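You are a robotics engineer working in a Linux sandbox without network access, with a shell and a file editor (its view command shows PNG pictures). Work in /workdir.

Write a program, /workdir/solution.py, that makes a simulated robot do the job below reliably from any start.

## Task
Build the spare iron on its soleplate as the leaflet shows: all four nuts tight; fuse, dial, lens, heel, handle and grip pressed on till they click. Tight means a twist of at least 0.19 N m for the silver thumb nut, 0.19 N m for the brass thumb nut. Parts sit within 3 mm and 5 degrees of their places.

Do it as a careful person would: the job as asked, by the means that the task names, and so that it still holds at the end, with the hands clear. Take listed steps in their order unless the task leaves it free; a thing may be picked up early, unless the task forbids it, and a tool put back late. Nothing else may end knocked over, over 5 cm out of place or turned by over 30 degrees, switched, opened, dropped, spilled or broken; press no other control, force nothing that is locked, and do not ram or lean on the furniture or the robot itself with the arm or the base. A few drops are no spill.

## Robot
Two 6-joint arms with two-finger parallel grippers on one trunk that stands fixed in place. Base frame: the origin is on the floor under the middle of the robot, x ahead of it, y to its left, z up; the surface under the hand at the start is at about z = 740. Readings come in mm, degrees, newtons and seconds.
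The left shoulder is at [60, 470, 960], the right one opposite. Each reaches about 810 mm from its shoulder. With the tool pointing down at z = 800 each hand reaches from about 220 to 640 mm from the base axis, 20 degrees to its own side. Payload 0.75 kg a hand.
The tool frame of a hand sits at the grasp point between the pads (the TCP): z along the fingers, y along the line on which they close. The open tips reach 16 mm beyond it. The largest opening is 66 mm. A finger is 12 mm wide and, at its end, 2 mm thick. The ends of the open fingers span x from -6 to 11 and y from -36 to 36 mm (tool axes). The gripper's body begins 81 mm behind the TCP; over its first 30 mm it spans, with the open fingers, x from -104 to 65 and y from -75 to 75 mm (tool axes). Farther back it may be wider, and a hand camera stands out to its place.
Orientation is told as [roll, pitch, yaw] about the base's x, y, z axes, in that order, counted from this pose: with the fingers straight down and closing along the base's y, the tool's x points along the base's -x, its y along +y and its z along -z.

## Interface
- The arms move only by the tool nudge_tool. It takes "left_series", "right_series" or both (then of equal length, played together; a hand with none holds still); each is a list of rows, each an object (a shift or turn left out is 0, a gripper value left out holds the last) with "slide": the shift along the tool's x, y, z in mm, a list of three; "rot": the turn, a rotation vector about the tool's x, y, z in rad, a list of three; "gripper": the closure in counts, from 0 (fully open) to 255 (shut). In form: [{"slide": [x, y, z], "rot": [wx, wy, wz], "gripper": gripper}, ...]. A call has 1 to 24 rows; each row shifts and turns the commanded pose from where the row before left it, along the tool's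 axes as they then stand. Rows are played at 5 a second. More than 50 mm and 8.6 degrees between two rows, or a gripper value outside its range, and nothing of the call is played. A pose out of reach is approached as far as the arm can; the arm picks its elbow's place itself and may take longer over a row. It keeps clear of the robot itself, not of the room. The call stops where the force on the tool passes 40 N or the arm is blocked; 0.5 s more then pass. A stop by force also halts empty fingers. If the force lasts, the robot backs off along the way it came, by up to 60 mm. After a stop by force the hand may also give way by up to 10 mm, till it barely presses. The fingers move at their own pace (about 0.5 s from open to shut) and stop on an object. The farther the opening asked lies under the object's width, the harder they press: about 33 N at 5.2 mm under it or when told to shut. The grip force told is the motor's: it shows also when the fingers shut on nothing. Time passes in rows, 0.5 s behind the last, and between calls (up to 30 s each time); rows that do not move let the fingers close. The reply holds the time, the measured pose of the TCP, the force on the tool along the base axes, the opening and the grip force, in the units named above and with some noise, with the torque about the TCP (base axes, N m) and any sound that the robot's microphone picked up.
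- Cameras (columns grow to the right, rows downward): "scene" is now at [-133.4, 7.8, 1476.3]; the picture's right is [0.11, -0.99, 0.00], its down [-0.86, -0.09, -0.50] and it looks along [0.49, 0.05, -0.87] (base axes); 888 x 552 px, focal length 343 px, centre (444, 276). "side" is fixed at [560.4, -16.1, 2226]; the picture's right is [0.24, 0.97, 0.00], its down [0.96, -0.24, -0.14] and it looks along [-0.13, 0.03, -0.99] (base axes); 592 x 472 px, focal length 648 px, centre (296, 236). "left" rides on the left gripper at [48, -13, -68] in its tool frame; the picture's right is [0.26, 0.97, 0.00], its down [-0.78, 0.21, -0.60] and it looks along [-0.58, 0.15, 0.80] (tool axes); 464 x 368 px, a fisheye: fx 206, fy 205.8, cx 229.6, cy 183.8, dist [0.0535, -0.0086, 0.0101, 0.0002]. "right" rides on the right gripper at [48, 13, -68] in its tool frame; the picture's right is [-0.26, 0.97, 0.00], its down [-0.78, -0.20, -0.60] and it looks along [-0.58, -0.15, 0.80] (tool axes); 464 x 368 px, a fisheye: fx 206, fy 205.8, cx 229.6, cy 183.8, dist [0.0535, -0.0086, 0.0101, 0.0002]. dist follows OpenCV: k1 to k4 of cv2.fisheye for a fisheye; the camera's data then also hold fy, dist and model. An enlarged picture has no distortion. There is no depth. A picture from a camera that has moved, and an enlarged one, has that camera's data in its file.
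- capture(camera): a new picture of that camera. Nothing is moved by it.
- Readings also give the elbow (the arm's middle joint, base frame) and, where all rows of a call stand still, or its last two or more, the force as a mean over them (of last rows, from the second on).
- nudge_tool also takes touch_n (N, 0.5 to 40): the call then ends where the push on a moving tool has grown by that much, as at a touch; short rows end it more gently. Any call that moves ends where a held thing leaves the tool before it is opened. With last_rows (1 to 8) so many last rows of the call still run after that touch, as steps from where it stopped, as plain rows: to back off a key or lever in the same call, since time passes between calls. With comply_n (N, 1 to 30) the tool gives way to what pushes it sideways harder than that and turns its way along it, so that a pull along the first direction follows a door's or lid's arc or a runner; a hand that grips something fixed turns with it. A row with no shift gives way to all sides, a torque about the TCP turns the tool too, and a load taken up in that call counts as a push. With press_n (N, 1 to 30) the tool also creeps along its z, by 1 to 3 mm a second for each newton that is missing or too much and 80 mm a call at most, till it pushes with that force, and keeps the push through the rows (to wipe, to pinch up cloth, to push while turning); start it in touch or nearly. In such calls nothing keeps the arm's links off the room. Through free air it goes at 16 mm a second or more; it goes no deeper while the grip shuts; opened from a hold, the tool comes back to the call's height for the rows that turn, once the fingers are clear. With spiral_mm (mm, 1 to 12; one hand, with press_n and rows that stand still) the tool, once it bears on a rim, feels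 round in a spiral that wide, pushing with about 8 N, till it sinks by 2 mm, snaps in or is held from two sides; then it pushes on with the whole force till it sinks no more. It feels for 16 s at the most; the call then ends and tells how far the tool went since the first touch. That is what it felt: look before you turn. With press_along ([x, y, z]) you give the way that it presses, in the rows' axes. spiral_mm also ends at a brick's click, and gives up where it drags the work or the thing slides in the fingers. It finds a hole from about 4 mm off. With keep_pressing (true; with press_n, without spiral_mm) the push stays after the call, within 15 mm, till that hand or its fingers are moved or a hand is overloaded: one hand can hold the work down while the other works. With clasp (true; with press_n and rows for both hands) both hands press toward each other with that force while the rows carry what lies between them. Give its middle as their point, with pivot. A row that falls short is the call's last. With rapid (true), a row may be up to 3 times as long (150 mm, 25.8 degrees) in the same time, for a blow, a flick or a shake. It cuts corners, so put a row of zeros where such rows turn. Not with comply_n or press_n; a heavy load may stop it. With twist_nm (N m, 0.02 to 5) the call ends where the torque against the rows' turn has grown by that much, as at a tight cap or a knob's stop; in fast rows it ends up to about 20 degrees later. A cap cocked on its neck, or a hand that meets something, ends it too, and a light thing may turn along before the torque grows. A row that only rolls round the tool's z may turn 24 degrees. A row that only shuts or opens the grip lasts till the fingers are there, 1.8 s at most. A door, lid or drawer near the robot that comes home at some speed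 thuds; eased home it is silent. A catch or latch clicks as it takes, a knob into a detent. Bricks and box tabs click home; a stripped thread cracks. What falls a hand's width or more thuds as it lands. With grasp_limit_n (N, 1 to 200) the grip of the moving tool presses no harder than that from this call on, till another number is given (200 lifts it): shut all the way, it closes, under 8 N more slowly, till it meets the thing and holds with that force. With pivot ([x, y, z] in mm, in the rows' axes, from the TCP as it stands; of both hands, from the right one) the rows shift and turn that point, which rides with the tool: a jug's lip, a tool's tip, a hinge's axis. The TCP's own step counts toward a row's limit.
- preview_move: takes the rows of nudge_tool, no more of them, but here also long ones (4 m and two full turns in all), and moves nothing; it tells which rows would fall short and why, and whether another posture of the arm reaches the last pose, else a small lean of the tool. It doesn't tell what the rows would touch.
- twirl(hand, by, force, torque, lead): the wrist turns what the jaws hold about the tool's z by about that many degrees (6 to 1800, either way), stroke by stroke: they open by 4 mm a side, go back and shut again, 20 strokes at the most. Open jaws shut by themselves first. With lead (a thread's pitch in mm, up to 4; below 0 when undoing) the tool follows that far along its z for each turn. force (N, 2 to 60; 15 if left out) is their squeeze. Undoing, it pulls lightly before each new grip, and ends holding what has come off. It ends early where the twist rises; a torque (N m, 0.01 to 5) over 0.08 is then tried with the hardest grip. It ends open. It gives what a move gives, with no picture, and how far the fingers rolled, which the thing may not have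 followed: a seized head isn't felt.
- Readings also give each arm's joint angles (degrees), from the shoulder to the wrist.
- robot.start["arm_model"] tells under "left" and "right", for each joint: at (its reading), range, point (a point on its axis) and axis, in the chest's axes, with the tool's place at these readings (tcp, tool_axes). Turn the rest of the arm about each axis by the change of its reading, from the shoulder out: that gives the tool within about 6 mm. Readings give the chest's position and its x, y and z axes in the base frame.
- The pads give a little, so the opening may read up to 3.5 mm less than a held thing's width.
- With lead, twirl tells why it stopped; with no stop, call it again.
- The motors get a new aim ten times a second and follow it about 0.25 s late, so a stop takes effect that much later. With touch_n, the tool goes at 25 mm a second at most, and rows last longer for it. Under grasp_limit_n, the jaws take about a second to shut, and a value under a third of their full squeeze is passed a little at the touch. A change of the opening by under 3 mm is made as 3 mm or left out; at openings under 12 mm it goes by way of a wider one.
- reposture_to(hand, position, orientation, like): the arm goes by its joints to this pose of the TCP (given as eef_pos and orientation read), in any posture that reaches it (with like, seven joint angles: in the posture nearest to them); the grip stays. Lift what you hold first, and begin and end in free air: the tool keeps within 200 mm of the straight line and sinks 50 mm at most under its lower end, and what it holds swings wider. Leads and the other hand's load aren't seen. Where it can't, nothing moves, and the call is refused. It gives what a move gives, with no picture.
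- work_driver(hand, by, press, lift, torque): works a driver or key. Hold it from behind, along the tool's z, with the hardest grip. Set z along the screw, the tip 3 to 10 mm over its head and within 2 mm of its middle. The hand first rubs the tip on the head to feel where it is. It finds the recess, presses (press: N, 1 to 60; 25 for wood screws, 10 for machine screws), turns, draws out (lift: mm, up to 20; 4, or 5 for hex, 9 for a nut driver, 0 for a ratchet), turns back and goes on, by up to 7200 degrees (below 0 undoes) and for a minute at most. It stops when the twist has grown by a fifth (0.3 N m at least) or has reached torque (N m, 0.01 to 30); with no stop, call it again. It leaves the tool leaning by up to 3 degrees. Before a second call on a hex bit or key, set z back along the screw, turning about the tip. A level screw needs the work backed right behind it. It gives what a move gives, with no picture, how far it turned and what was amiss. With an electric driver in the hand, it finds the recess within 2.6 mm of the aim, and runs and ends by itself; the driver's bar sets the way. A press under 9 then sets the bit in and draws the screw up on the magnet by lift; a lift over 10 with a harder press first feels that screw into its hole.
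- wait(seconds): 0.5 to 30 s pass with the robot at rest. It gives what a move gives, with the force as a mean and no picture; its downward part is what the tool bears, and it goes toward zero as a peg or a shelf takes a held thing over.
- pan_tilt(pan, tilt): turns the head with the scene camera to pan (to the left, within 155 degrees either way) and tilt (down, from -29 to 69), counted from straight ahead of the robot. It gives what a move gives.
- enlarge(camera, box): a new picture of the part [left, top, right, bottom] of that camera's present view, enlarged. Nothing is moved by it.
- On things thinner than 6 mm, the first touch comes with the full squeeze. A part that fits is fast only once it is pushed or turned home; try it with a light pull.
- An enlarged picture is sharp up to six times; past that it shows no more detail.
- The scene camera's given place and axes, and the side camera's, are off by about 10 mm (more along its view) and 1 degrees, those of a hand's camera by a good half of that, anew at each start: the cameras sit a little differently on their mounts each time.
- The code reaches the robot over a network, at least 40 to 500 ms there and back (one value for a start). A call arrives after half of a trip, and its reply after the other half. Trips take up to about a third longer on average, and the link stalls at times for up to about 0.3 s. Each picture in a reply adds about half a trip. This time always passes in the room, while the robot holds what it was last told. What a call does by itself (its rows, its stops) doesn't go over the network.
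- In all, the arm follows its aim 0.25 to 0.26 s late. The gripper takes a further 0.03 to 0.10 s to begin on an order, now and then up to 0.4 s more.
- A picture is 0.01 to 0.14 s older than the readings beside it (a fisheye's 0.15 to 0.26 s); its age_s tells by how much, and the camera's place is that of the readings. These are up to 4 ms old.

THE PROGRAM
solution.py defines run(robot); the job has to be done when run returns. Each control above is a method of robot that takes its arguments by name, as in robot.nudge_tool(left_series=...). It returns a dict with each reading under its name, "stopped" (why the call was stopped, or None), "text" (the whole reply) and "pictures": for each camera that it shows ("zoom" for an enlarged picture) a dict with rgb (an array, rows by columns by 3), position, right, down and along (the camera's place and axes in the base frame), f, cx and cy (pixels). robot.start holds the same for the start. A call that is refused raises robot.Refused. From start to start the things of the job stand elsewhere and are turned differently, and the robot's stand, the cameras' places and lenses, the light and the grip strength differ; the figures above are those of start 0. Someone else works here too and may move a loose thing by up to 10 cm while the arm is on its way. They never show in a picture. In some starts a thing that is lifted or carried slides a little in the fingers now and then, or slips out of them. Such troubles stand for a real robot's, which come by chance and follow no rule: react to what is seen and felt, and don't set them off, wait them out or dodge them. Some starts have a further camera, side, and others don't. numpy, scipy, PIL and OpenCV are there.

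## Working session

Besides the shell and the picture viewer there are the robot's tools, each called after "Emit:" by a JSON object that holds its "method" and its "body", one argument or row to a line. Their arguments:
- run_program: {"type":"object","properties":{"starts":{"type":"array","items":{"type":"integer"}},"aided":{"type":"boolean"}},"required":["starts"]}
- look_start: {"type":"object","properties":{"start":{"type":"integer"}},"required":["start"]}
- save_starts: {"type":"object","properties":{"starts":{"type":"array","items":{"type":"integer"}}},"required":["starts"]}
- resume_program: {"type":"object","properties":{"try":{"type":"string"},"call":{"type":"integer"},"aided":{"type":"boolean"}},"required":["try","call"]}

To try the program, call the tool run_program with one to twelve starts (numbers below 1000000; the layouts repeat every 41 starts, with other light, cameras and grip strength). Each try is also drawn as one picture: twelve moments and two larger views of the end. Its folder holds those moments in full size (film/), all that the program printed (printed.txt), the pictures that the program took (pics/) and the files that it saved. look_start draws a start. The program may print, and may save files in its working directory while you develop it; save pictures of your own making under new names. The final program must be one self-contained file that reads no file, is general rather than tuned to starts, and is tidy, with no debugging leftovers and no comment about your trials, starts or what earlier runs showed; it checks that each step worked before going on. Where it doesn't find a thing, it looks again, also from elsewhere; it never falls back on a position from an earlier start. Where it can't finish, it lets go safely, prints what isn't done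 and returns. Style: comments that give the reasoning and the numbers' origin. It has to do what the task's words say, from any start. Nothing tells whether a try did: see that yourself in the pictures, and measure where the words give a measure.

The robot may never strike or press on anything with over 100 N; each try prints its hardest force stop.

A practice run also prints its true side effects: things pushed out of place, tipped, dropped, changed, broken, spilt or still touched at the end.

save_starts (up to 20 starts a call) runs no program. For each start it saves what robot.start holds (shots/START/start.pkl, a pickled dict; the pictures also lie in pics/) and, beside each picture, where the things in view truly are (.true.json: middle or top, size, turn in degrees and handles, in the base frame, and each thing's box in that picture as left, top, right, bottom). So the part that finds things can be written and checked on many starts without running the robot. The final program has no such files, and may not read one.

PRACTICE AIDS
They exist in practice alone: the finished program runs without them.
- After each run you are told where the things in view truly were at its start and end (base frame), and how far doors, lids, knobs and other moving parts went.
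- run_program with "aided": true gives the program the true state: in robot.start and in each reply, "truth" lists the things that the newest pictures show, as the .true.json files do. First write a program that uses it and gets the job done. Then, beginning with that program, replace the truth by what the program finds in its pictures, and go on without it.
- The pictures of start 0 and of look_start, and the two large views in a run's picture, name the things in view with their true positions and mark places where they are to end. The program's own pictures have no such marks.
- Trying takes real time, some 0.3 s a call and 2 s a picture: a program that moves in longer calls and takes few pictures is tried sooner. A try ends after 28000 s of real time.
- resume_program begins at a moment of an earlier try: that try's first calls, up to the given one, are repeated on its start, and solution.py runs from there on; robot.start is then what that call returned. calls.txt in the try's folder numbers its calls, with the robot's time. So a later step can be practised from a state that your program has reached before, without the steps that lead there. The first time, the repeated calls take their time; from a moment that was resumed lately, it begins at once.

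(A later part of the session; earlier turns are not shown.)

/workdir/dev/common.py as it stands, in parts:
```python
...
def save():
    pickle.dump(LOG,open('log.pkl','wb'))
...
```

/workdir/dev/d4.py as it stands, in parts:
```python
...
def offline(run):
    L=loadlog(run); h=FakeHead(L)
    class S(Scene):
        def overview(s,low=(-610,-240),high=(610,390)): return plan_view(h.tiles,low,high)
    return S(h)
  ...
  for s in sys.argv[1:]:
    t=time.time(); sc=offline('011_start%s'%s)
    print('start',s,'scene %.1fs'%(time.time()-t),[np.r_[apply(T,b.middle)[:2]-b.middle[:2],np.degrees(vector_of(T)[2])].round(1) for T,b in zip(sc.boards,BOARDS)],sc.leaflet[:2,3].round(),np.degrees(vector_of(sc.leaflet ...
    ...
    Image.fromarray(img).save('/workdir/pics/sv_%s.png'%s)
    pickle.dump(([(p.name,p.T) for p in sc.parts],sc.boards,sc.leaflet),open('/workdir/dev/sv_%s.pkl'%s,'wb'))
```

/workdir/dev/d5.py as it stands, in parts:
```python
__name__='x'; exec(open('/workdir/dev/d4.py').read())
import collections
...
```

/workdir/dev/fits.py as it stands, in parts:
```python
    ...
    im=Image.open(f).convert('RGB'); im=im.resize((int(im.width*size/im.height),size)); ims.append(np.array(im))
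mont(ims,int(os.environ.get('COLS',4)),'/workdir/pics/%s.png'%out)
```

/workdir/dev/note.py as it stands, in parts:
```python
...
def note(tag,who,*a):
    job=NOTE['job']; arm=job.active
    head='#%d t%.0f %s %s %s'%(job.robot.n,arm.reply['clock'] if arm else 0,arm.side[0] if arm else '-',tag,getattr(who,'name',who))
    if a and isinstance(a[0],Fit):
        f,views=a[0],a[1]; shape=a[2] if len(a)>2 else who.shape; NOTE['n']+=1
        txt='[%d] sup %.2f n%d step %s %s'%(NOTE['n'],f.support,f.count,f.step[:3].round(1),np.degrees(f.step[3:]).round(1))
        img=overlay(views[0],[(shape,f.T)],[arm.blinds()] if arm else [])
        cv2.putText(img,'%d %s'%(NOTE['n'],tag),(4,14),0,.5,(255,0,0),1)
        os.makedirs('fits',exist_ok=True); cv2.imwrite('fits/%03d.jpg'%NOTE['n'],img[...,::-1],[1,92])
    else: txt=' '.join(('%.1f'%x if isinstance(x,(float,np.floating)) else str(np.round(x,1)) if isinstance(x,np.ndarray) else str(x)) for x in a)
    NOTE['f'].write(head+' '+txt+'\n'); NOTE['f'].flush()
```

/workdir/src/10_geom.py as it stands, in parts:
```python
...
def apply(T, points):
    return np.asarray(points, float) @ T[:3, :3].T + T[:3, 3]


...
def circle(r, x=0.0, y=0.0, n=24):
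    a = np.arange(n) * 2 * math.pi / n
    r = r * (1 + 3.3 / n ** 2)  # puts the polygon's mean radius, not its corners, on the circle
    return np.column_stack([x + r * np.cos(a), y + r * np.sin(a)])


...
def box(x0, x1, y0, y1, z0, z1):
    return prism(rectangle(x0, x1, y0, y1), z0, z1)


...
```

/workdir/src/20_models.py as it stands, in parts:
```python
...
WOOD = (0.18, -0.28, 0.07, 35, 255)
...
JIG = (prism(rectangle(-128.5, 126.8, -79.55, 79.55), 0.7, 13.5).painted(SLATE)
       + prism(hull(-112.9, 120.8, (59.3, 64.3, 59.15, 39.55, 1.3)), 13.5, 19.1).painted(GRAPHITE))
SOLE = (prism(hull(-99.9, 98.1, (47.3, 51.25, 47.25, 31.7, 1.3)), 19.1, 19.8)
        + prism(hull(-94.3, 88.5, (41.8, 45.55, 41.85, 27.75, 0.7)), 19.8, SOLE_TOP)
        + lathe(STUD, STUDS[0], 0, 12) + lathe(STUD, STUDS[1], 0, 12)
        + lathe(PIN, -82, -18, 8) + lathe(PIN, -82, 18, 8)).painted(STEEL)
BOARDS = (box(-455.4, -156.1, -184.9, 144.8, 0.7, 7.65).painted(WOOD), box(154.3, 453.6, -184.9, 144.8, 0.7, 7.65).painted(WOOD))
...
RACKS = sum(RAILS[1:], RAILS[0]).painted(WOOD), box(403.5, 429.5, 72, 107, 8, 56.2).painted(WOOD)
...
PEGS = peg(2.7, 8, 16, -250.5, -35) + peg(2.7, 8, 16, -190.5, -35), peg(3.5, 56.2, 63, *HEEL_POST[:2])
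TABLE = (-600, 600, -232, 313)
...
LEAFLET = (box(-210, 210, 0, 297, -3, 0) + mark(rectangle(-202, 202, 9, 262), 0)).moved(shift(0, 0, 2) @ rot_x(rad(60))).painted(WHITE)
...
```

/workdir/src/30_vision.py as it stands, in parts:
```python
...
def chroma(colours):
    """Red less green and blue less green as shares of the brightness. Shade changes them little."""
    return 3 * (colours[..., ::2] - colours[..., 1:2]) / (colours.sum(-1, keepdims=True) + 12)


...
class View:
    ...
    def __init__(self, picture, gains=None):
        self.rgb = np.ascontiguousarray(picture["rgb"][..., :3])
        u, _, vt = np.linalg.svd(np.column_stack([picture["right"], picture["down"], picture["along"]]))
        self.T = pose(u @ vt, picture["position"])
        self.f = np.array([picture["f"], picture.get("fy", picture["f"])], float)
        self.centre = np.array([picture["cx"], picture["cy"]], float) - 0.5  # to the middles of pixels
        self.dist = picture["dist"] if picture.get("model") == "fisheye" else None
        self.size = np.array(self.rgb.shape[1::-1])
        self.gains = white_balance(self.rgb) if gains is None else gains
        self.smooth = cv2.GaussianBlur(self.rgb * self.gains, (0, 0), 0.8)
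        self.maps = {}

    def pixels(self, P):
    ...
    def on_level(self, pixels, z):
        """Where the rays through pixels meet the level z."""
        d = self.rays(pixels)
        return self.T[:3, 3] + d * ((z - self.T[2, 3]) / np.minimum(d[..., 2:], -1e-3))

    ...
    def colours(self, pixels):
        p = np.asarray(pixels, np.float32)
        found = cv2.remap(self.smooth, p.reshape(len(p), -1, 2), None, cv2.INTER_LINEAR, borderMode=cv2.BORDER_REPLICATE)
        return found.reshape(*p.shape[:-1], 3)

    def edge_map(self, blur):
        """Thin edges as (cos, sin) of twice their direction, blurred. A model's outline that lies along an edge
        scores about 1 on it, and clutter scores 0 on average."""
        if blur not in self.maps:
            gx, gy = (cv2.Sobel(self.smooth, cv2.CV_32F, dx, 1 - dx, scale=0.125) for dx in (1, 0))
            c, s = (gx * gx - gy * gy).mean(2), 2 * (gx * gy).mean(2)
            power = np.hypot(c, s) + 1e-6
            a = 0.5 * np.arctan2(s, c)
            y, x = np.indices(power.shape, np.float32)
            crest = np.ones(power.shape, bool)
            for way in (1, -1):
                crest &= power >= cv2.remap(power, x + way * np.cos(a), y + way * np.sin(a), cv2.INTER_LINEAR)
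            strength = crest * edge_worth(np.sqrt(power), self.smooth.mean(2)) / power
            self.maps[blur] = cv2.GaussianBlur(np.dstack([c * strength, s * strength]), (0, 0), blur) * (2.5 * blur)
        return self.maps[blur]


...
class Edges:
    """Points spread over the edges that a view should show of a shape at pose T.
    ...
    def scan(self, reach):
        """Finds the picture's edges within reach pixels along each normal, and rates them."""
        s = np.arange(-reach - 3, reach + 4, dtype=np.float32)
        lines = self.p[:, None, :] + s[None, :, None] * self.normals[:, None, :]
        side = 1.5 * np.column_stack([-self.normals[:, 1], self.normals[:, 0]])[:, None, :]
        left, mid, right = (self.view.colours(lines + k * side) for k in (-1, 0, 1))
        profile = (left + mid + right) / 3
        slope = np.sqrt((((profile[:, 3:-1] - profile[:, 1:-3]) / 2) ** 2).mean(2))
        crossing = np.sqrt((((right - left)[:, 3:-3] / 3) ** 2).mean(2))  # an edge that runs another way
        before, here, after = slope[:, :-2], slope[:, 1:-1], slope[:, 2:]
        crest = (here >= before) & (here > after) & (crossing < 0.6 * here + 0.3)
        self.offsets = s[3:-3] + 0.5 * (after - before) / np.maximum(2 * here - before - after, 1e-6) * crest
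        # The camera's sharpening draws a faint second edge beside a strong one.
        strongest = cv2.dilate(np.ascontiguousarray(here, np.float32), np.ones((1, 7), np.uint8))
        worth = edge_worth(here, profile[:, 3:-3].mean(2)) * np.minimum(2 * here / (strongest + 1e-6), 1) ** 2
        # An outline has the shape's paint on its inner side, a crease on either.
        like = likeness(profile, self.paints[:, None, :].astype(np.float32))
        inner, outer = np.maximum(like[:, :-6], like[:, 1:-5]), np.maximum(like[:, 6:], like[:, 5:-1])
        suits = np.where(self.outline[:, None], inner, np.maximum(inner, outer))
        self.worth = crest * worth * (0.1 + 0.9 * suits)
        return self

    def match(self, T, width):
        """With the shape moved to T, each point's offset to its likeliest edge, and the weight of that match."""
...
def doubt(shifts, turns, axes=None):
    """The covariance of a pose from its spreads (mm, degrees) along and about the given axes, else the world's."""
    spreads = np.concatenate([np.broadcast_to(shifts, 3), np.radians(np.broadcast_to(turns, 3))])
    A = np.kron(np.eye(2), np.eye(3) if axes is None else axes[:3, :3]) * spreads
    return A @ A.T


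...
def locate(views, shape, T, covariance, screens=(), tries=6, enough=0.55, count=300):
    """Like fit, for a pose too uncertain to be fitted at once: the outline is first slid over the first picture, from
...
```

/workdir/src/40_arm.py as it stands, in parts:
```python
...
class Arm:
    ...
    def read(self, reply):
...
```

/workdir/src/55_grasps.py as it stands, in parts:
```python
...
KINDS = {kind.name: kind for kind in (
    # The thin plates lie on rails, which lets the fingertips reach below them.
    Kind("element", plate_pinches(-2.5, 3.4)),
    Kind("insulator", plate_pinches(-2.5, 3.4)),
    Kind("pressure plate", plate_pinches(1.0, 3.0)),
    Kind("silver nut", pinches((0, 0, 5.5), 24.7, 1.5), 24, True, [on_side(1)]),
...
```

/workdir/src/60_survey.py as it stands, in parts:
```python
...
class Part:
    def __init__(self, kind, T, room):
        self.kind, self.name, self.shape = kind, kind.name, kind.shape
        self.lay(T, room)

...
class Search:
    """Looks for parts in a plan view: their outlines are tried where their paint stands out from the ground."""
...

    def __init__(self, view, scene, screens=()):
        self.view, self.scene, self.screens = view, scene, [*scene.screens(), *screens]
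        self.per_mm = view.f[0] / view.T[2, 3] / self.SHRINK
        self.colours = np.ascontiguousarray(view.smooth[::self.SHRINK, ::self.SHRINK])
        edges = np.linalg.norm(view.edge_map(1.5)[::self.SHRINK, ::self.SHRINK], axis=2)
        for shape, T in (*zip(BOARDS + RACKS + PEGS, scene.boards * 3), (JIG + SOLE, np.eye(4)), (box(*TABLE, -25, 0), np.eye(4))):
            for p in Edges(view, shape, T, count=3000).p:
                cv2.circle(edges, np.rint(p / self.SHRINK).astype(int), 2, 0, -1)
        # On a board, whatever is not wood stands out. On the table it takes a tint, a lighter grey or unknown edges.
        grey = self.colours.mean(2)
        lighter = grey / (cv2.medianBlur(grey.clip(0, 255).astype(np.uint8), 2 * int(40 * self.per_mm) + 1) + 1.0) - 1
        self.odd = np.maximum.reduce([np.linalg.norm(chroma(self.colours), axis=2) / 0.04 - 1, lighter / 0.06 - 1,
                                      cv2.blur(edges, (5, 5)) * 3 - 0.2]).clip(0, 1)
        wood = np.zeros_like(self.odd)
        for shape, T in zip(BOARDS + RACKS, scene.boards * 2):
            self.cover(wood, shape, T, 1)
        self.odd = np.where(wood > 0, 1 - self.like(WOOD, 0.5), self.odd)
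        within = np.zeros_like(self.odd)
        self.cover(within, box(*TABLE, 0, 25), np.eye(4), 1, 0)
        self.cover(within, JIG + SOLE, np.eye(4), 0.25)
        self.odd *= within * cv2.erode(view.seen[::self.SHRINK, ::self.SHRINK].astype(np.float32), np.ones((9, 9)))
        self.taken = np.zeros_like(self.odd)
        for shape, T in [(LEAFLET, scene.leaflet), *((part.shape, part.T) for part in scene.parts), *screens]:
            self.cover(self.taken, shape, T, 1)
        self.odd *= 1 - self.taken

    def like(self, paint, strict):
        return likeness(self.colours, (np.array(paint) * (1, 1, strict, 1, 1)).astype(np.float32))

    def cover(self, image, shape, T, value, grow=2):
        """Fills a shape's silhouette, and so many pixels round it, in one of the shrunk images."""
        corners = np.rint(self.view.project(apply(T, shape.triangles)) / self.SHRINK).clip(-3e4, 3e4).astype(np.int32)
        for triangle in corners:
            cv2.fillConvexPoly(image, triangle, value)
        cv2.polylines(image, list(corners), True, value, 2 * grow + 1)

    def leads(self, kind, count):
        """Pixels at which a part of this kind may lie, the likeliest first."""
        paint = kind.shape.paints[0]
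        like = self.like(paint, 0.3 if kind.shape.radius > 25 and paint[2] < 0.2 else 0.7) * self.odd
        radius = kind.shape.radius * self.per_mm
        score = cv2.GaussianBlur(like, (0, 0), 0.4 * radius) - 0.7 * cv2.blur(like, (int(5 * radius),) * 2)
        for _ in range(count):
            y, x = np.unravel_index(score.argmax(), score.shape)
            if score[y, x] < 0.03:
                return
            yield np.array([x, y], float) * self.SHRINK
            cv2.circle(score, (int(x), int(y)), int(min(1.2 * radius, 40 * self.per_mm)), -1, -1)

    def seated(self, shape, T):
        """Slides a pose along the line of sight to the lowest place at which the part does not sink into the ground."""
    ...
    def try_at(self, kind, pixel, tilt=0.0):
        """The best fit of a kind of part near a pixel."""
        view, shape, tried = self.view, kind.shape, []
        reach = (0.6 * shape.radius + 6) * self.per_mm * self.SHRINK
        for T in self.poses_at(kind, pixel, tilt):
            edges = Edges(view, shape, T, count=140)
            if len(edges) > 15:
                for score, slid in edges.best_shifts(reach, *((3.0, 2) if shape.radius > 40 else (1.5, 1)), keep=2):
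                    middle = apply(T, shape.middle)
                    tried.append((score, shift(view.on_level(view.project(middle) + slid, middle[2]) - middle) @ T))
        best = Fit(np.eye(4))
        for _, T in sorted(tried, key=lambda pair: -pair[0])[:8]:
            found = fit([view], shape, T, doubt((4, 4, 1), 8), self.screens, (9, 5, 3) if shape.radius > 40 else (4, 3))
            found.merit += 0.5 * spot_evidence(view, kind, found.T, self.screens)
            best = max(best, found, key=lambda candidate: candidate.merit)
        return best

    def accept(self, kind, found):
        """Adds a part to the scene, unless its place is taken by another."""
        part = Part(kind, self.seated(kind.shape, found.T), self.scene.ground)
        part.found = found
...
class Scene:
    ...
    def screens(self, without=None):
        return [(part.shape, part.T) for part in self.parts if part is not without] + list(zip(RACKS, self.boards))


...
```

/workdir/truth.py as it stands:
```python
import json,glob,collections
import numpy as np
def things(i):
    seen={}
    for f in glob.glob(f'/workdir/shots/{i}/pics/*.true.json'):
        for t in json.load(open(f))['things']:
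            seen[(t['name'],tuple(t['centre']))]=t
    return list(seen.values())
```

View /workdir/pics/q5.png

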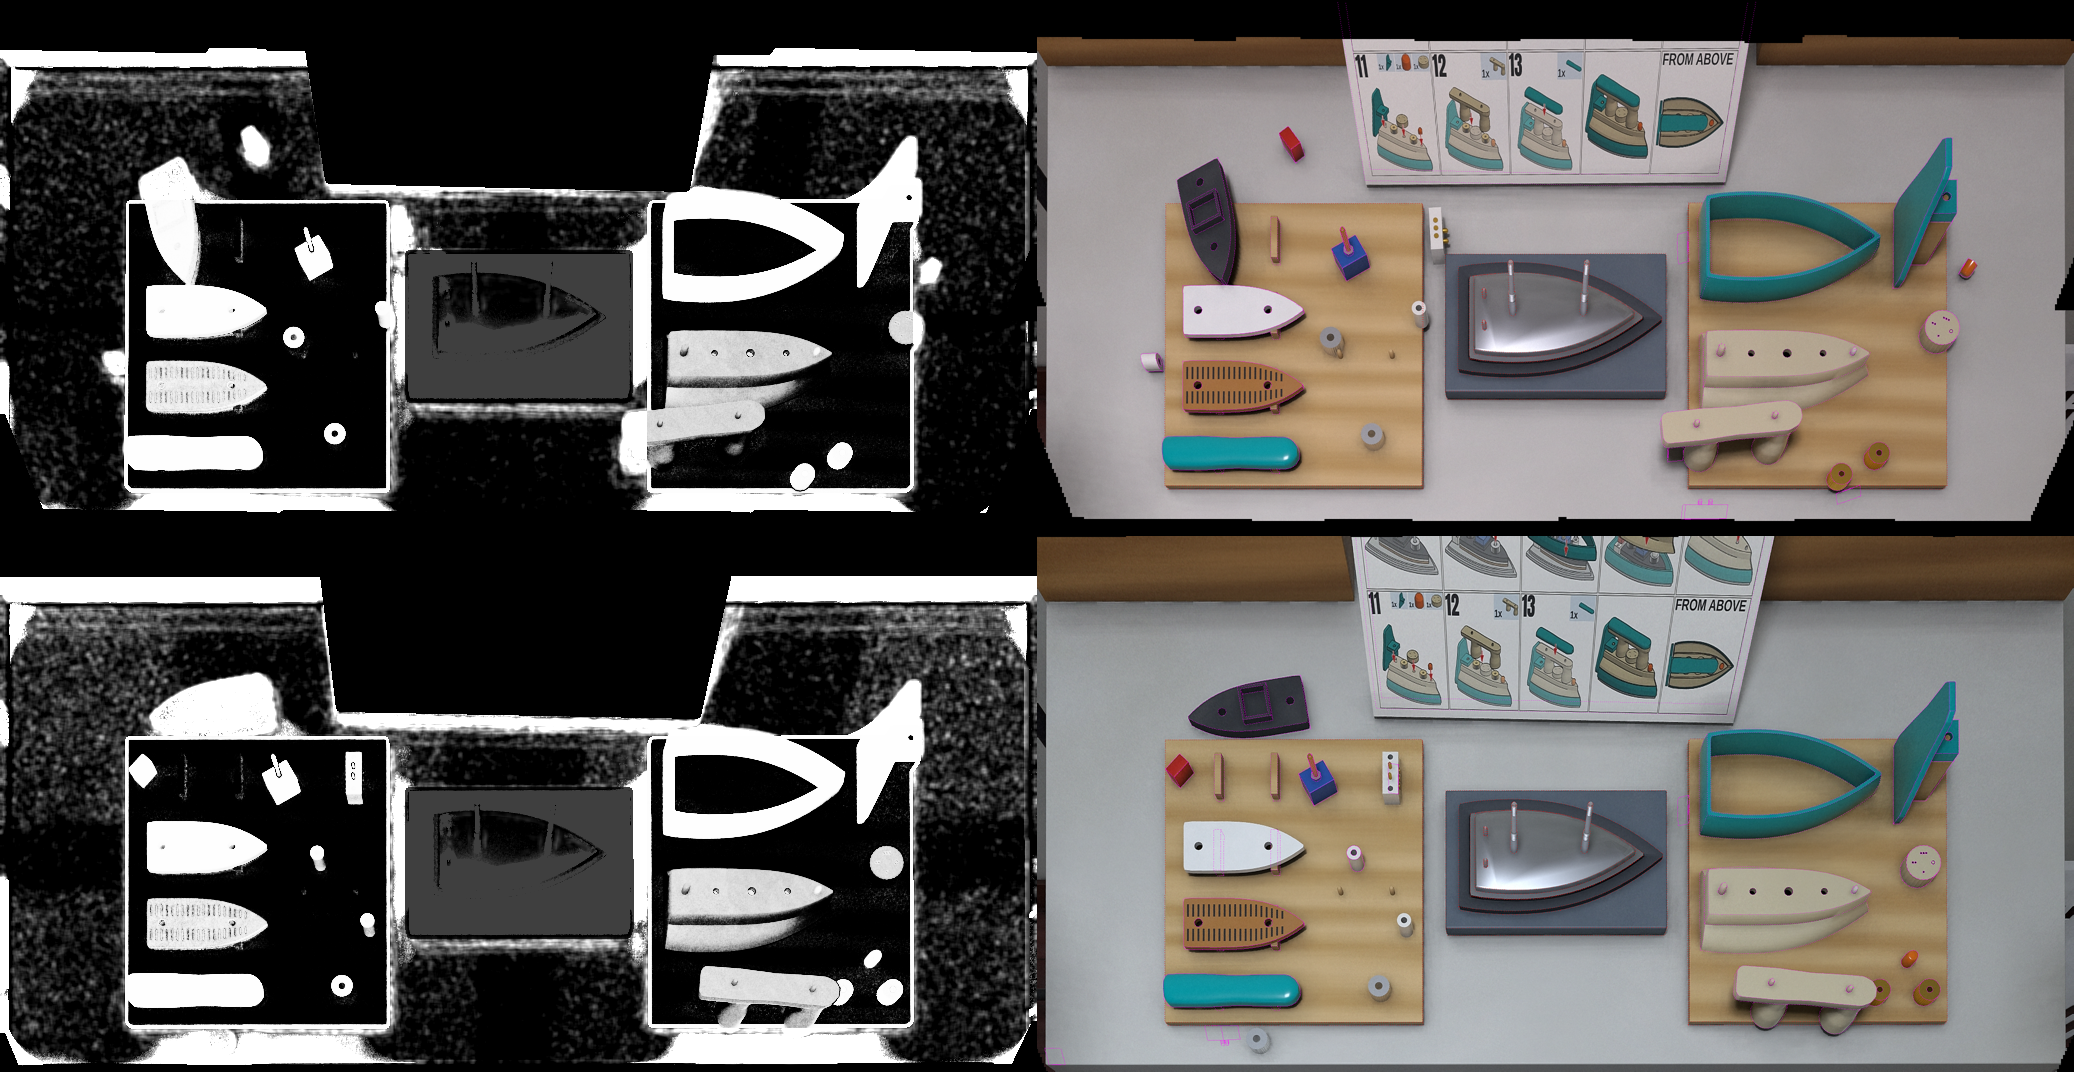

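```bash
cd /workdir && export OMP_NUM_THREADS=1 OPENBLAS_NUM_THREADS=1; python3 - <<'EOF'
p='/workdir/src/60_survey.py'; s=open(p).read()
a=s.index('    def __init__(self, view, scene, screens=())'); b=s.index('    def like(')
s=s[:a]+'''    def __init__(self, view, scene, screens=()):
        self.view, self.scene, self.screens = view, scene, [*scene.screens(), *screens]
        self.per_mm = view.f[0] / view.T[2, 3] / self.SHRINK
        self.colours = np.ascontiguousarray(view.smooth[::self.SHRINK, ::self.SHRINK])
        top, jig, wood, self.taken = np.zeros((4, *self.colours.shape[:2]), np.float32)
        self.cover(top, box(*TABLE, -1, 0), np.eye(4), 1, 0)
        top = cv2.erode(top * view.seen[::self.SHRINK, ::self.SHRINK], np.ones((7, 7)))
        self.cover(jig, JIG + SOLE, np.eye(4), 1)
        for shape, T in zip(BOARDS + RACKS, scene.boards * 2):
            self.cover(wood, shape, T, 1, 0)
        for shape, T in [(LEAFLET, scene.leaflet), *((part.shape, part.T) for part in scene.parts), *screens]:
            self.cover(self.taken, shape, T, 1)
        # The edges of the furniture must not speak for a part.
        view.novel, view.maps = cv2.erode(view.seen.astype(np.float32), np.ones((9, 9))), {}
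        for shape, T in (*zip(BOARDS + RACKS + PEGS, scene.boards * 3), (JIG + SOLE, np.eye(4)), (LEAFLET, scene.leaflet),
                         (box(*TABLE, -25, 0), np.eye(4))):
            for p in Edges(view, shape, T, count=3000).p:
                cv2.circle(view.novel, np.rint(p).astype(int), 3, 0.3, -1)
        # On a board, whatever is not wood stands out. On the bare table it takes a tint, a lighter grey or edges.
        grey, tint = self.colours.mean(2), np.linalg.norm(chroma(self.colours), axis=2)
        bare = top * (1 - jig) * (1 - wood) * (1 - self.taken) * (tint < 0.06) + 1e-4
        size = (int(45 * self.per_mm),) * 2
        lighter = grey * cv2.blur(bare, size) / cv2.blur((grey + 1) * bare, size) - 1
        slope = np.hypot(*(cv2.Sobel(grey, cv2.CV_32F, dx, 1 - dx, scale=0.125) for dx in (1, 0))) / (grey + 20)
        edges = cv2.blur((slope / 0.015 - 1).clip(0, 1) * (view.novel[::self.SHRINK, ::self.SHRINK] == 1), (5, 5))
        self.odd = np.maximum.reduce([tint / 0.05 - 1, lighter / 0.08 - 1, 2 * edges - 0.3]).clip(0, 1)
        self.odd = np.where(wood > 0, 1 - self.like(WOOD, 0.5), self.odd) * top * (1 - 0.75 * jig) * (1 - self.taken)

'''+s[b:]
s=s.replace('''            best = max(best, found, key=lambda candidate: candidate.merit)
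        return best
''','''            best = max(best, found, key=lambda candidate: candidate.merit)
        if best.support > self.LIKELY and shape.radius > 40:  # it may have locked onto the wrong edge of a thin wall
            found = locate([view], shape, self.seated(shape, best.T), doubt((2, 2, 1), 2), self.screens, 3, 0.8)
            best = max(best, found, key=lambda candidate: candidate.support)
        return best
''')
open(p,'w').write(s)
p='/workdir/src/30_vision.py'; s=open(p).read()
s=s.replace('''        self.maps = {}
''','''        self.maps, self.novel = {}, None  # novel, if set, weighs each pixel's edges
''')
s=s.replace('''self.smooth.mean(2)) / power
''','''self.smooth.mean(2)) / power
            strength *= 1 if self.novel is None else self.novel
''')
s=s.replace('''        self.worth = crest * worth * (0.1 + 0.9 * suits)
''','''        self.worth = crest * worth * (0.1 + 0.9 * suits)
        if self.view.novel is not None:
            self.worth *= cv2.remap(self.view.novel, lines[:, 3:-3].astype(np.float32), None, cv2.INTER_NEAREST)
''')
open(p,'w').write(s)
EOF
python3 dev/d4.py 33 0 37 9 39 30 > /tmp/a.txt & python3 dev/d4.py 7 8 10 11 20 24; wait; cat /tmp/a.txt
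```

```text
start 7 scene 2.8s [array([ -5.3, -11.6,   3.7]), array([-0.3, -0.7,  0.2])] [ -4. 184.] -0.4
   21.5s  [] heel 0.79 eleme 0.76 press 0.58 insul 0.82 hood 0.63 therm 0.60 fuse 0.71 lens 0.66 brass 0.76 brass 0.81 dial 0.77 space 0.74 space 0.86 skirt 0.81 grip 0.81 silve 0.70 handl 0.66 silve 0.64 termi 0.37
start 8 scene 2.0s [array([-0.1, -0.1,  0. ]), array([ 0.1, -0.1, -0. ])] [ -1. 183.] -1.2
   22.6s MISSING ['silver nut'] heel 0.69 eleme 0.79 press 0.80 insul 0.84 hood 0.63 therm 0.70 fuse 0.73 lens 0.88 brass 0.82 dial 0.82 silve 0.69 space 0.77 grip 0.82 skirt 0.81 handl 0.70 brass 0.51 space 0.49 termi 0.39
start 10 scene 1.8s [array([ 0., -0.,  0.]), array([-0. , -0.1, -0. ])] [ 23. 178.] 2.6
   15.6s  [] skirt 0.79 grip 0.83 heel 0.67 eleme 0.78 press 0.74 insul 0.84 hood 0.63 therm 0.67 fuse 0.80 lens 0.84 brass 0.71 brass 0.79 dial 0.76 silve 0.72 space 0.75 space 0.71 termi 0.73 handl 0.68 silve 0.67
start 11 scene 2.5s [array([ 0.2, -0.1,  0.2]), array([ 6.6, -3.1,  0.2])] [ -2. 189.] 6.2
   15.1s  [] skirt 0.81 heel 0.72 eleme 0.80 press 0.75 insul 0.85 hood 0.62 therm 0.66 fuse 0.69 lens 0.85 brass 0.80 brass 0.82 dial 0.80 space 0.82 space 0.88 grip 0.82 silve 0.77 termi 0.72 silve 0.72 handl 0.68
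start 20 scene 1.8s [array([ 0. , -0.1,  0. ]), array([-0.1, -0.1,  0. ])] [ 18. 178.] -1.2
   15.7s MISSING ['silver nut'] skirt 0.82 grip 0.84 heel 0.69 eleme 0.78 press 0.73 insul 0.82 hood 0.64 therm 0.69 fuse 0.71 lens 0.83 brass 0.80 brass 0.82 dial 0.81 space 0.72 space 0.61 termi 0.67 handl 0.67 silve 0.43
start 24 scene 1.8s [array([0., 0., 0.]), array([-0., -0.,  0.])] [ 23. 169.] -0.6
   8.0s  [] skirt 0.77 grip 0.83 heel 0.65 eleme 0.78 press 0.74 insul 0.82 handl 0.70 hood 0.63 therm 0.65 fuse 0.73 lens 0.81 brass 0.70 brass 0.80 dial 0.77 termi 0.68 silve 0.59 silve 0.74 space 0.71 space 0.77
start 33 scene 2.6s [array([ 0. , -0.1,  0. ]), array([-0. , -0.1,  0. ])] [-31. 189.] -4.8
   13.4s MISSING ['terminal block'] skirt 0.79 grip 0.83 heel 0.66 eleme 0.78 press 0.74 insul 0.83 handl 0.69 hood 0.64 therm 0.67 fuse 0.63 lens 0.75 brass 0.80 brass 0.81 dial 0.82 silve 0.69 silve 0.64 space 0.67 space 0.78
start 0 scene 3.4s [array([ 0., -0.,  0.]), array([-0. , -0.1, -0. ])] [  2. 179.] 2.4
   15.5s MISSING ['silver nut'] skirt 0.80 grip 0.84 heel 0.68 eleme 0.77 press 0.65 insul 0.83 hood 0.62 therm 0.63 fuse 0.83 lens 0.63 brass 0.72 brass 0.80 dial 0.81 silve 0.70 space 0.75 space 0.75 handl 0.71 termi 0.67
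start 37 scene 2.0s [array([ 0. , -0.1, -0. ]), array([-0. , -0.1, -0. ])] [-15. 173.] -1.3
   11.6s  [] skirt 0.78 grip 0.83 heel 0.67 eleme 0.78 press 0.71 insul 0.81 handl 0.68 hood 0.64 therm 0.68 fuse 0.66 lens 0.70 brass 0.68 brass 0.80 dial 0.75 space 0.75 space 0.71 termi 0.74 silve 0.68 silve 0.65
start 9 scene 1.9s [array([ 0.1, -0.1,  0. ]), array([-0. , -0.1, -0. ])] [-20. 179.] -3.4
   18.0s MISSING ['silver nut'] skirt 0.80 grip 0.83 heel 0.68 eleme 0.79 press 0.74 insul 0.83 handl 0.70 hood 0.62 therm 0.58 fuse 0.80 lens 0.84 brass 0.76 brass 0.80 silve 0.67 space 0.69 space 0.59 termi 0.48 dial 0.40
start 39 scene 1.8s [array([-0.1, -0. ,  0. ]), array([ 0. , -0.1, -0. ])] [  3. 183.] 3.0
   13.1s  [] grip 0.83 heel 0.67 eleme 0.78 press 0.73 insul 0.84 hood 0.61 therm 0.68 fuse 0.66 lens 0.74 brass 0.68 brass 0.80 dial 0.82 termi 0.72 silve 0.66 silve 0.72 space 0.80 space 0.80 skirt 0.81 handl 0.66
start 30 scene 2.6s [array([ 0.1, -0.1,  0.2]), array([-1.7, -2. , -1.4])] [ -5. 182.] -0.3
   16.1s MISSING ['silver nut'] skirt 0.81 grip 0.83 heel 0.68 eleme 0.77 press 0.75 insul 0.82 hood 0.65 therm 0.66 fuse 0.62 lens 0.83 brass 0.62 brass 0.68 dial 0.82 silve 0.63 space 0.74 space 0.71 handl 0.72 termi 0.40
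```

```bash
cd /workdir && export OMP_NUM_THREADS=1 OPENBLAS_NUM_THREADS=1; cat > dev/d6.py <<'EOF'
__name__='x'; exec(open('/workdir/dev/d4.py').read())
ims=[]
for s,n in [a.split(':') for a in sys.argv[2:]]:
    sc=offline('011_start%s'%s); parts=pickle.load(open('/workdir/dev/sv_%s.pkl'%s,'rb'))[0]
    sc.parts=[Part(KINDS[m],T,sc.ground) for m,T in parts if m!=n]
    S=Search(sc.view,sc); k=KINDS[n]; img=(S.odd*255).astype(np.uint8); img=np.dstack([img]*3)//2+sc.view.rgb[::2,::2]//2
    for i,p in enumerate(S.leads(k,6)):
        f=S.try_at(k,p); print(s,n,i,sc.view.on_level(p,15)[:2].round(),'%.2f n%d'%(f.support,f.count),apply(f.T,k.shape.middle).round(),f.T[2,:3])
        cv2.putText(img,str(i),(p/2).astype(int),0,.5,(255,0,0),2); cv2.circle(img,(p/2).astype(int),2,(0,255,0),-1)
    ims.append(img)
Image.fromarray(np.vstack([np.hstack(ims[i:i+2]) for i in range(0,len(ims),2)])).save('/workdir/pics/%s.png'%sys.argv[1])
EOF
python3 dev/d6.py q6 "33:terminal block" "30:terminal block" "20:silver nut" "0:silver nut"
```

```text
33 terminal block 0 [203. 247.] 0.26 n213 [183. 217.  24.] [-0.01 -1.   -0.02]
33 terminal block 1 [-246. -218.] 0.00 n0 [ 0.  0. 10.] [0. 0. 1.]
33 terminal block 2 [196. 215.] 0.36 n278 [175. 187.  24.] [-0.01 -1.    0.  ]
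33 terminal block 3 [209. 280.] 0.28 n230 [190. 246.  24.] [-0.03  1.    0.04]
33 terminal block 4 [ 415. -198.] 0.00 n0 [ 0.  0. 10.] [0. 0. 1.]
33 terminal block 5 [ 231. -198.] 0.00 n0 [ 0.  0. 10.] [0. 0. 1.]
30 terminal block 0 [-139.  148.] 0.32 n281 [-138.  176.    9.] [-0.99  0.04  0.1 ]
30 terminal block 1 [ 309. -205.] 0.35 n151 [ 303. -185.    9.] [-1.    0.03  0.06]
30 terminal block 2 [ 67. 154.] 0.33 n292 [ 88. 178.  10.] [ 0.15 -0.01  0.99]
30 terminal block 3 [225. 245.] 0.52 n277 [206. 215.  24.] [0.02 1.   0.05]
30 terminal block 4 [ 99. 153.] 0.33 n215 [ 88. 179.   9.] [-1.   -0.   -0.02]
30 terminal block 5 [ 34. 154.] 0.35 n227 [ 10. 179.   9.] [-1.    0.03 -0.02]
20 silver nut 0 [258. 279.] 0.30 n148 [257. 279.  12.] [-1.   -0.   -0.01]
20 silver nut 1 [256. 264.] 0.30 n147 [253. 252.  12.] [-1.    0.   -0.03]
20 silver nut 2 [-174. -194.] 0.43 n116 [-173. -185.   16.] [-1.    0.02 -0.01]
20 silver nut 3 [252. 249.] 0.34 n145 [238. 243.  12.] [-1.    0.   -0.03]
20 silver nut 4 [248. 230.] 0.34 n145 [238. 243.  12.] [-1.    0.   -0.03]
20 silver nut 5 [245. 215.] 0.42 n142 [231. 207.  12.] [-1.   -0.    0.01]
0 silver nut 0 [ 152. -199.] 0.31 n105 [ 150. -193.   12.] [-1.   -0.01  0.06]
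0 silver nut 1 [-168.    1.] 0.70 n140 [-170.   -2.   13.] [-0.   -0.01  1.  ]
0 silver nut 2 [231. 253.] 0.37 n140 [219. 245.  12.] [-1.   -0.    0.05]
0 silver nut 3 [235. 282.] 0.30 n143 [223. 274.  12.] [-1.   -0.    0.08]
0 silver nut 4 [ 167. -198.] 0.22 n101 [ 171. -190.   12.] [-1.    0.   -0.09]
0 silver nut 5 [229. 238.] 0.37 n140 [217. 236.  12.] [-1. -0.  0.]
```

View /workdir/pics/q6.png

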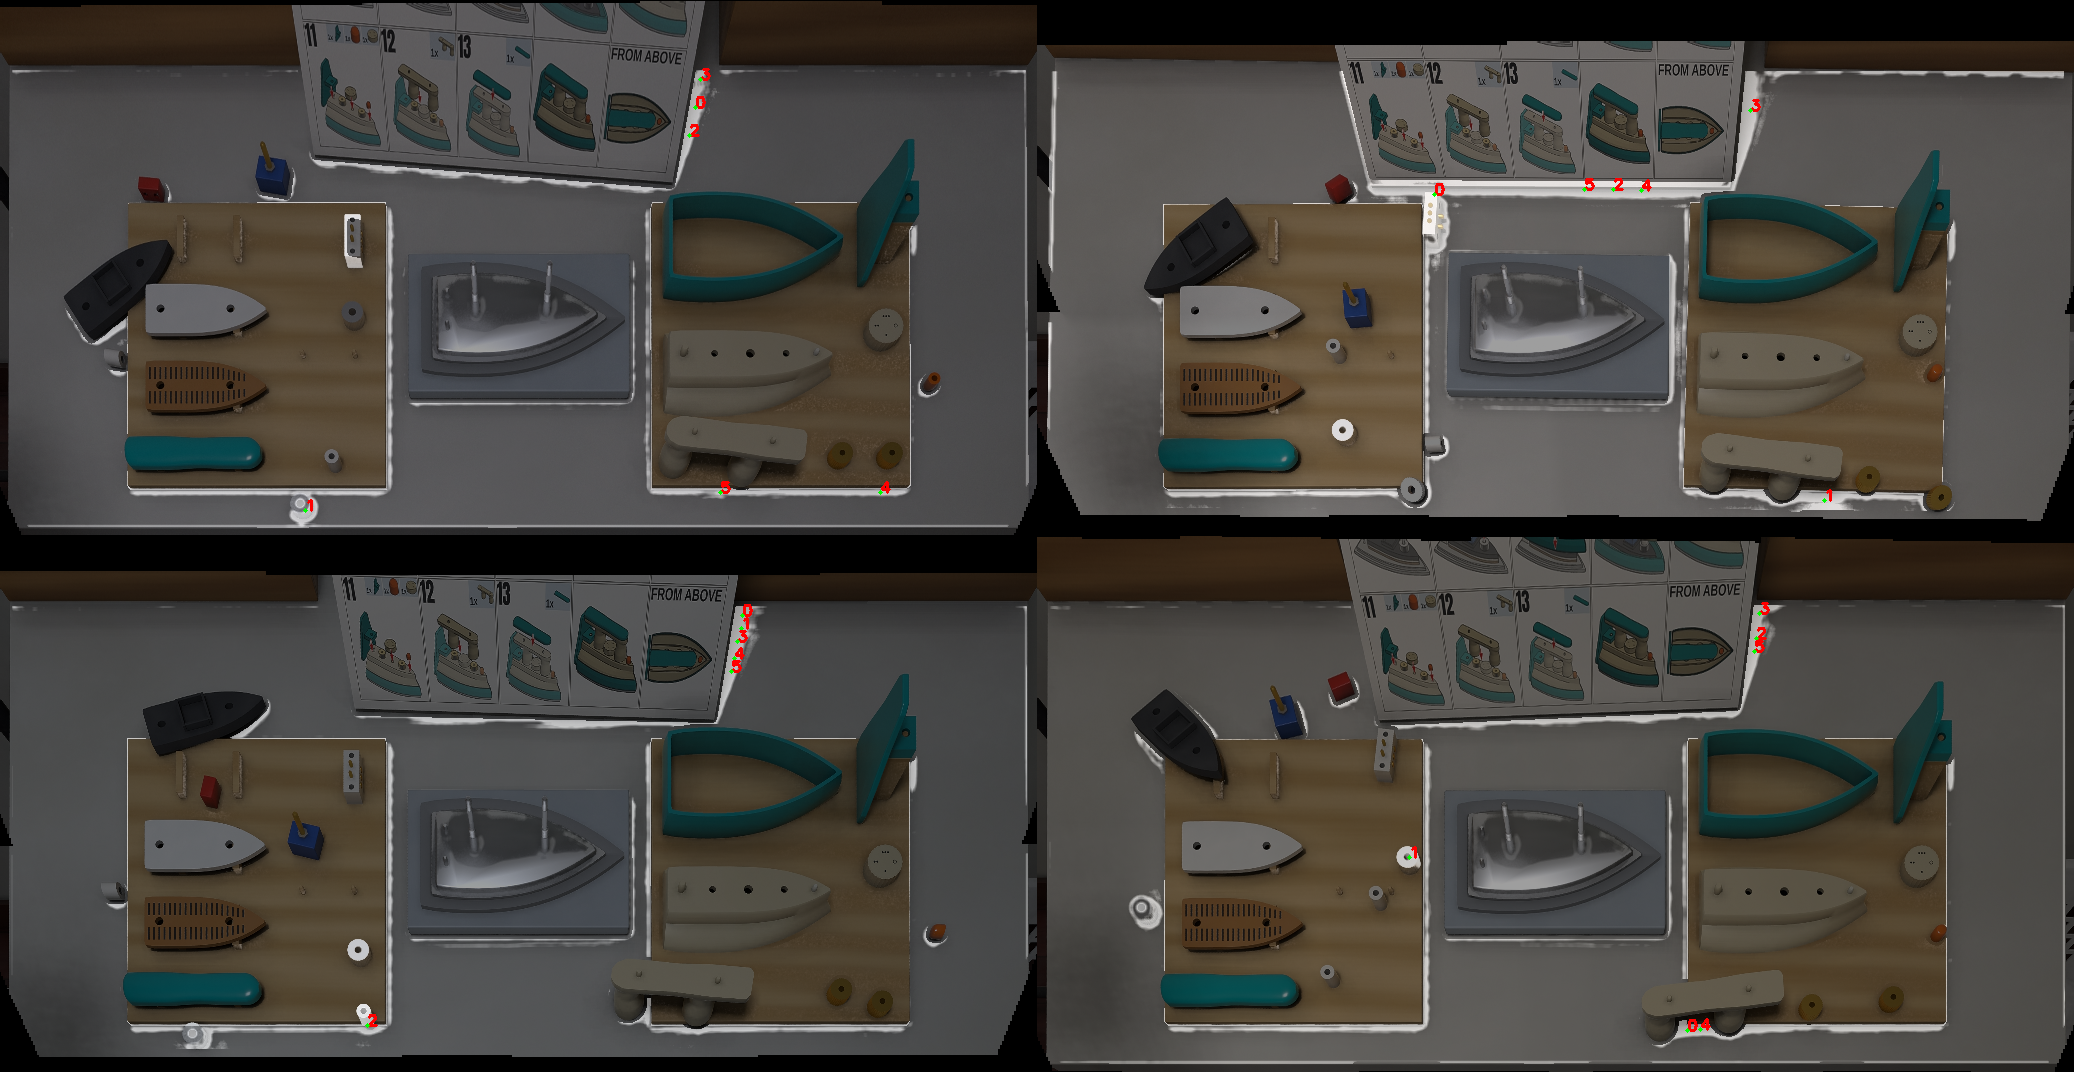

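```bash
cd /workdir && export OMP_NUM_THREADS=1 OPENBLAS_NUM_THREADS=1; python3 - <<'EOF'
p='/workdir/src/60_survey.py'; s=open(p).read()
a=s.index("        # The edges of the furniture"); b=s.index('    def like(')
s=s[:a]+'''        # The edges of the furniture and of known parts must not speak for another part.
        free = cv2.resize(1 - 0.8 * cv2.erode(self.taken, np.ones((5, 5))), view.size.tolist())
        view.novel, view.maps = cv2.erode(view.seen.astype(np.float32), np.ones((9, 9))) * free, {}
        for shape, T in (*zip(BOARDS + RACKS + PEGS, scene.boards * 3), (JIG + SOLE, np.eye(4)), (LEAFLET, scene.leaflet),
                         (box(*TABLE, -25, 0), np.eye(4))):
            for p in Edges(view, shape, T, count=3000).p:
                cv2.circle(view.novel, np.rint(p).astype(int), 3, 0.3, -1)
        # On a board, whatever is not wood stands out. On the bare table it takes a tint, a lighter grey, or sharp
        # edges that run in several directions, unlike those of a shadow.
        grey, tint = self.colours.mean(2), np.linalg.norm(chroma(self.colours), axis=2)
        bare = top * (1 - jig) * (1 - wood) * (1 - self.taken) * (tint < 0.06) + 1e-4
        size = (int(45 * self.per_mm),) * 2
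        lighter = grey * cv2.blur(bare, size) / cv2.blur((grey + 1) * bare, size) - 1
        detail = np.log(grey + 20) - np.log(cv2.GaussianBlur(grey, (0, 0), 1.5) + 20)
        gx, gy = (cv2.Sobel(detail, cv2.CV_32F, dx, 1 - dx, scale=0.125) for dx in (1, 0))
        power = gx * gx + gy * gy + 1e-12
        strength = (np.sqrt(power) / 0.006 - 1).clip(0, 1) * (view.novel[::self.SHRINK, ::self.SHRINK] == 1) * (1 - self.taken)
        whole, c, s = (cv2.GaussianBlur(strength * a, (0, 0), 5 * self.per_mm) for a in (1, (gx * gx - gy * gy) / power, 2 * gx * gy / power))
        self.odd = np.maximum.reduce([tint / 0.05 - 1, lighter / 0.08 - 1, 8 * (whole - np.hypot(c, s)) - 0.15]).clip(0, 1)
        self.odd = np.where(wood > 0, 1 - self.like(WOOD, 0.5), self.odd) * top * (1 - 0.75 * jig) * (1 - self.taken)

'''+s[b:]
s=s.replace('''        like = self.like(paint, 0.3 if kind.shape.radius > 25 and paint[2] < 0.2 else 0.7) * self.odd
''','''        like = self.like(paint, 0.4 if paint[2] < 0.2 else 0.7) * self.odd
''')
s=s.replace("score = cv2.GaussianBlur(like, (0, 0), 0.4 * radius) - 0.7 * cv2.blur(like, (int(5 * radius),) * 2)","score = cv2.GaussianBlur(like, (0, 0), 0.4 * radius) - 0.5 * cv2.blur(like, (int(4 * radius),) * 2)")
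open(p,'w').write(s)
EOF
python3 dev/d6.py q6 "33:terminal block" "30:terminal block" "20:silver nut" "0:silver nut"
```

```text
33 terminal block 0 [-248. -213.] 0.00 n0 [ 0.  0. 10.] [0. 0. 1.]
33 terminal block 1 [455. -80.] 0.00 n0 [ 0.  0. 10.] [0. 0. 1.]
33 terminal block 2 [130. -92.] 0.22 n283 [154. -65.   9.] [-0.98  0.04 -0.2 ]
33 terminal block 3 [-575.  282.] 0.25 n198 [-598.  293.    9.] [-1.   -0.01 -0.01]
33 terminal block 4 [584. -93.] 0.40 n88 [ 607. -104.    9.] [-1.   -0.    0.01]
33 terminal block 5 [139.  54.] 0.22 n243 [161.  74.  10.] [0.04 0.04 1.  ]
30 terminal block 0 [-136.   96.] 0.64 n292 [-140.  123.    9.] [ 1.   -0.   -0.01]
30 terminal block 1 [-139.  143.] 0.41 n290 [-140.  127.    9.] [-1.    0.01 -0.06]
30 terminal block 2 [-214.  155.] 0.35 n280 [-228.  176.   16.] [-0.99  0.    0.14]
30 terminal block 3 [ 309. -207.] 0.32 n175 [ 300. -188.    9.] [-1.    0.02  0.08]
30 terminal block 4 [-244. -123.] 0.00 n0 [ 0.  0. 10.] [0. 0. 1.]
30 terminal block 5 [134. -89.] 0.43 n255 [142. -73.  24.] [0.02 1.   0.04]
20 silver nut 0 [-377. -206.] 0.67 n139 [-378. -201.    6.] [-0.01 -0.02  1.  ]
20 silver nut 1 [-362. -207.] 0.67 n139 [-378. -201.    6.] [-0.01 -0.02  1.  ]
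20 silver nut 2 [-174. -195.] 0.43 n116 [-173. -184.   15.] [-1.    0.01 -0.01]
20 silver nut 3 [ 145. -190.] 0.20 n84 [ 132. -173.   12.] [-1.   -0.    0.04]
20 silver nut 4 [-178. -180.] 0.44 n117 [-172. -187.   20.] [-1.   -0.02  0.01]
20 silver nut 5 [-182. -107.] 0.69 n139 [-184. -110.   13.] [-0.   -0.02  1.  ]
0 silver nut 0 [-480.  -55.] 0.73 n141 [-480.  -54.    5.] [ 0.01 -0.01  1.  ]
0 silver nut 1 [-464.  -68.] 0.73 n141 [-480.  -54.    5.] [ 0.01 -0.01  1.  ]
0 silver nut 2 [ 152. -198.] 0.24 n84 [ 149. -189.   12.] [-1. -0.  0.]
0 silver nut 3 [-167.    1.] 0.70 n140 [-170.   -2.   13.] [-0.   -0.01  1.  ]
0 silver nut 4 [-465.  -53.] 0.73 n141 [-480.  -54.    5.] [ 0.01 -0.01  1.  ]
0 silver nut 5 [-479.  -70.] 0.73 n141 [-480.  -54.    5.] [ 0.01 -0.01  1.  ]
```

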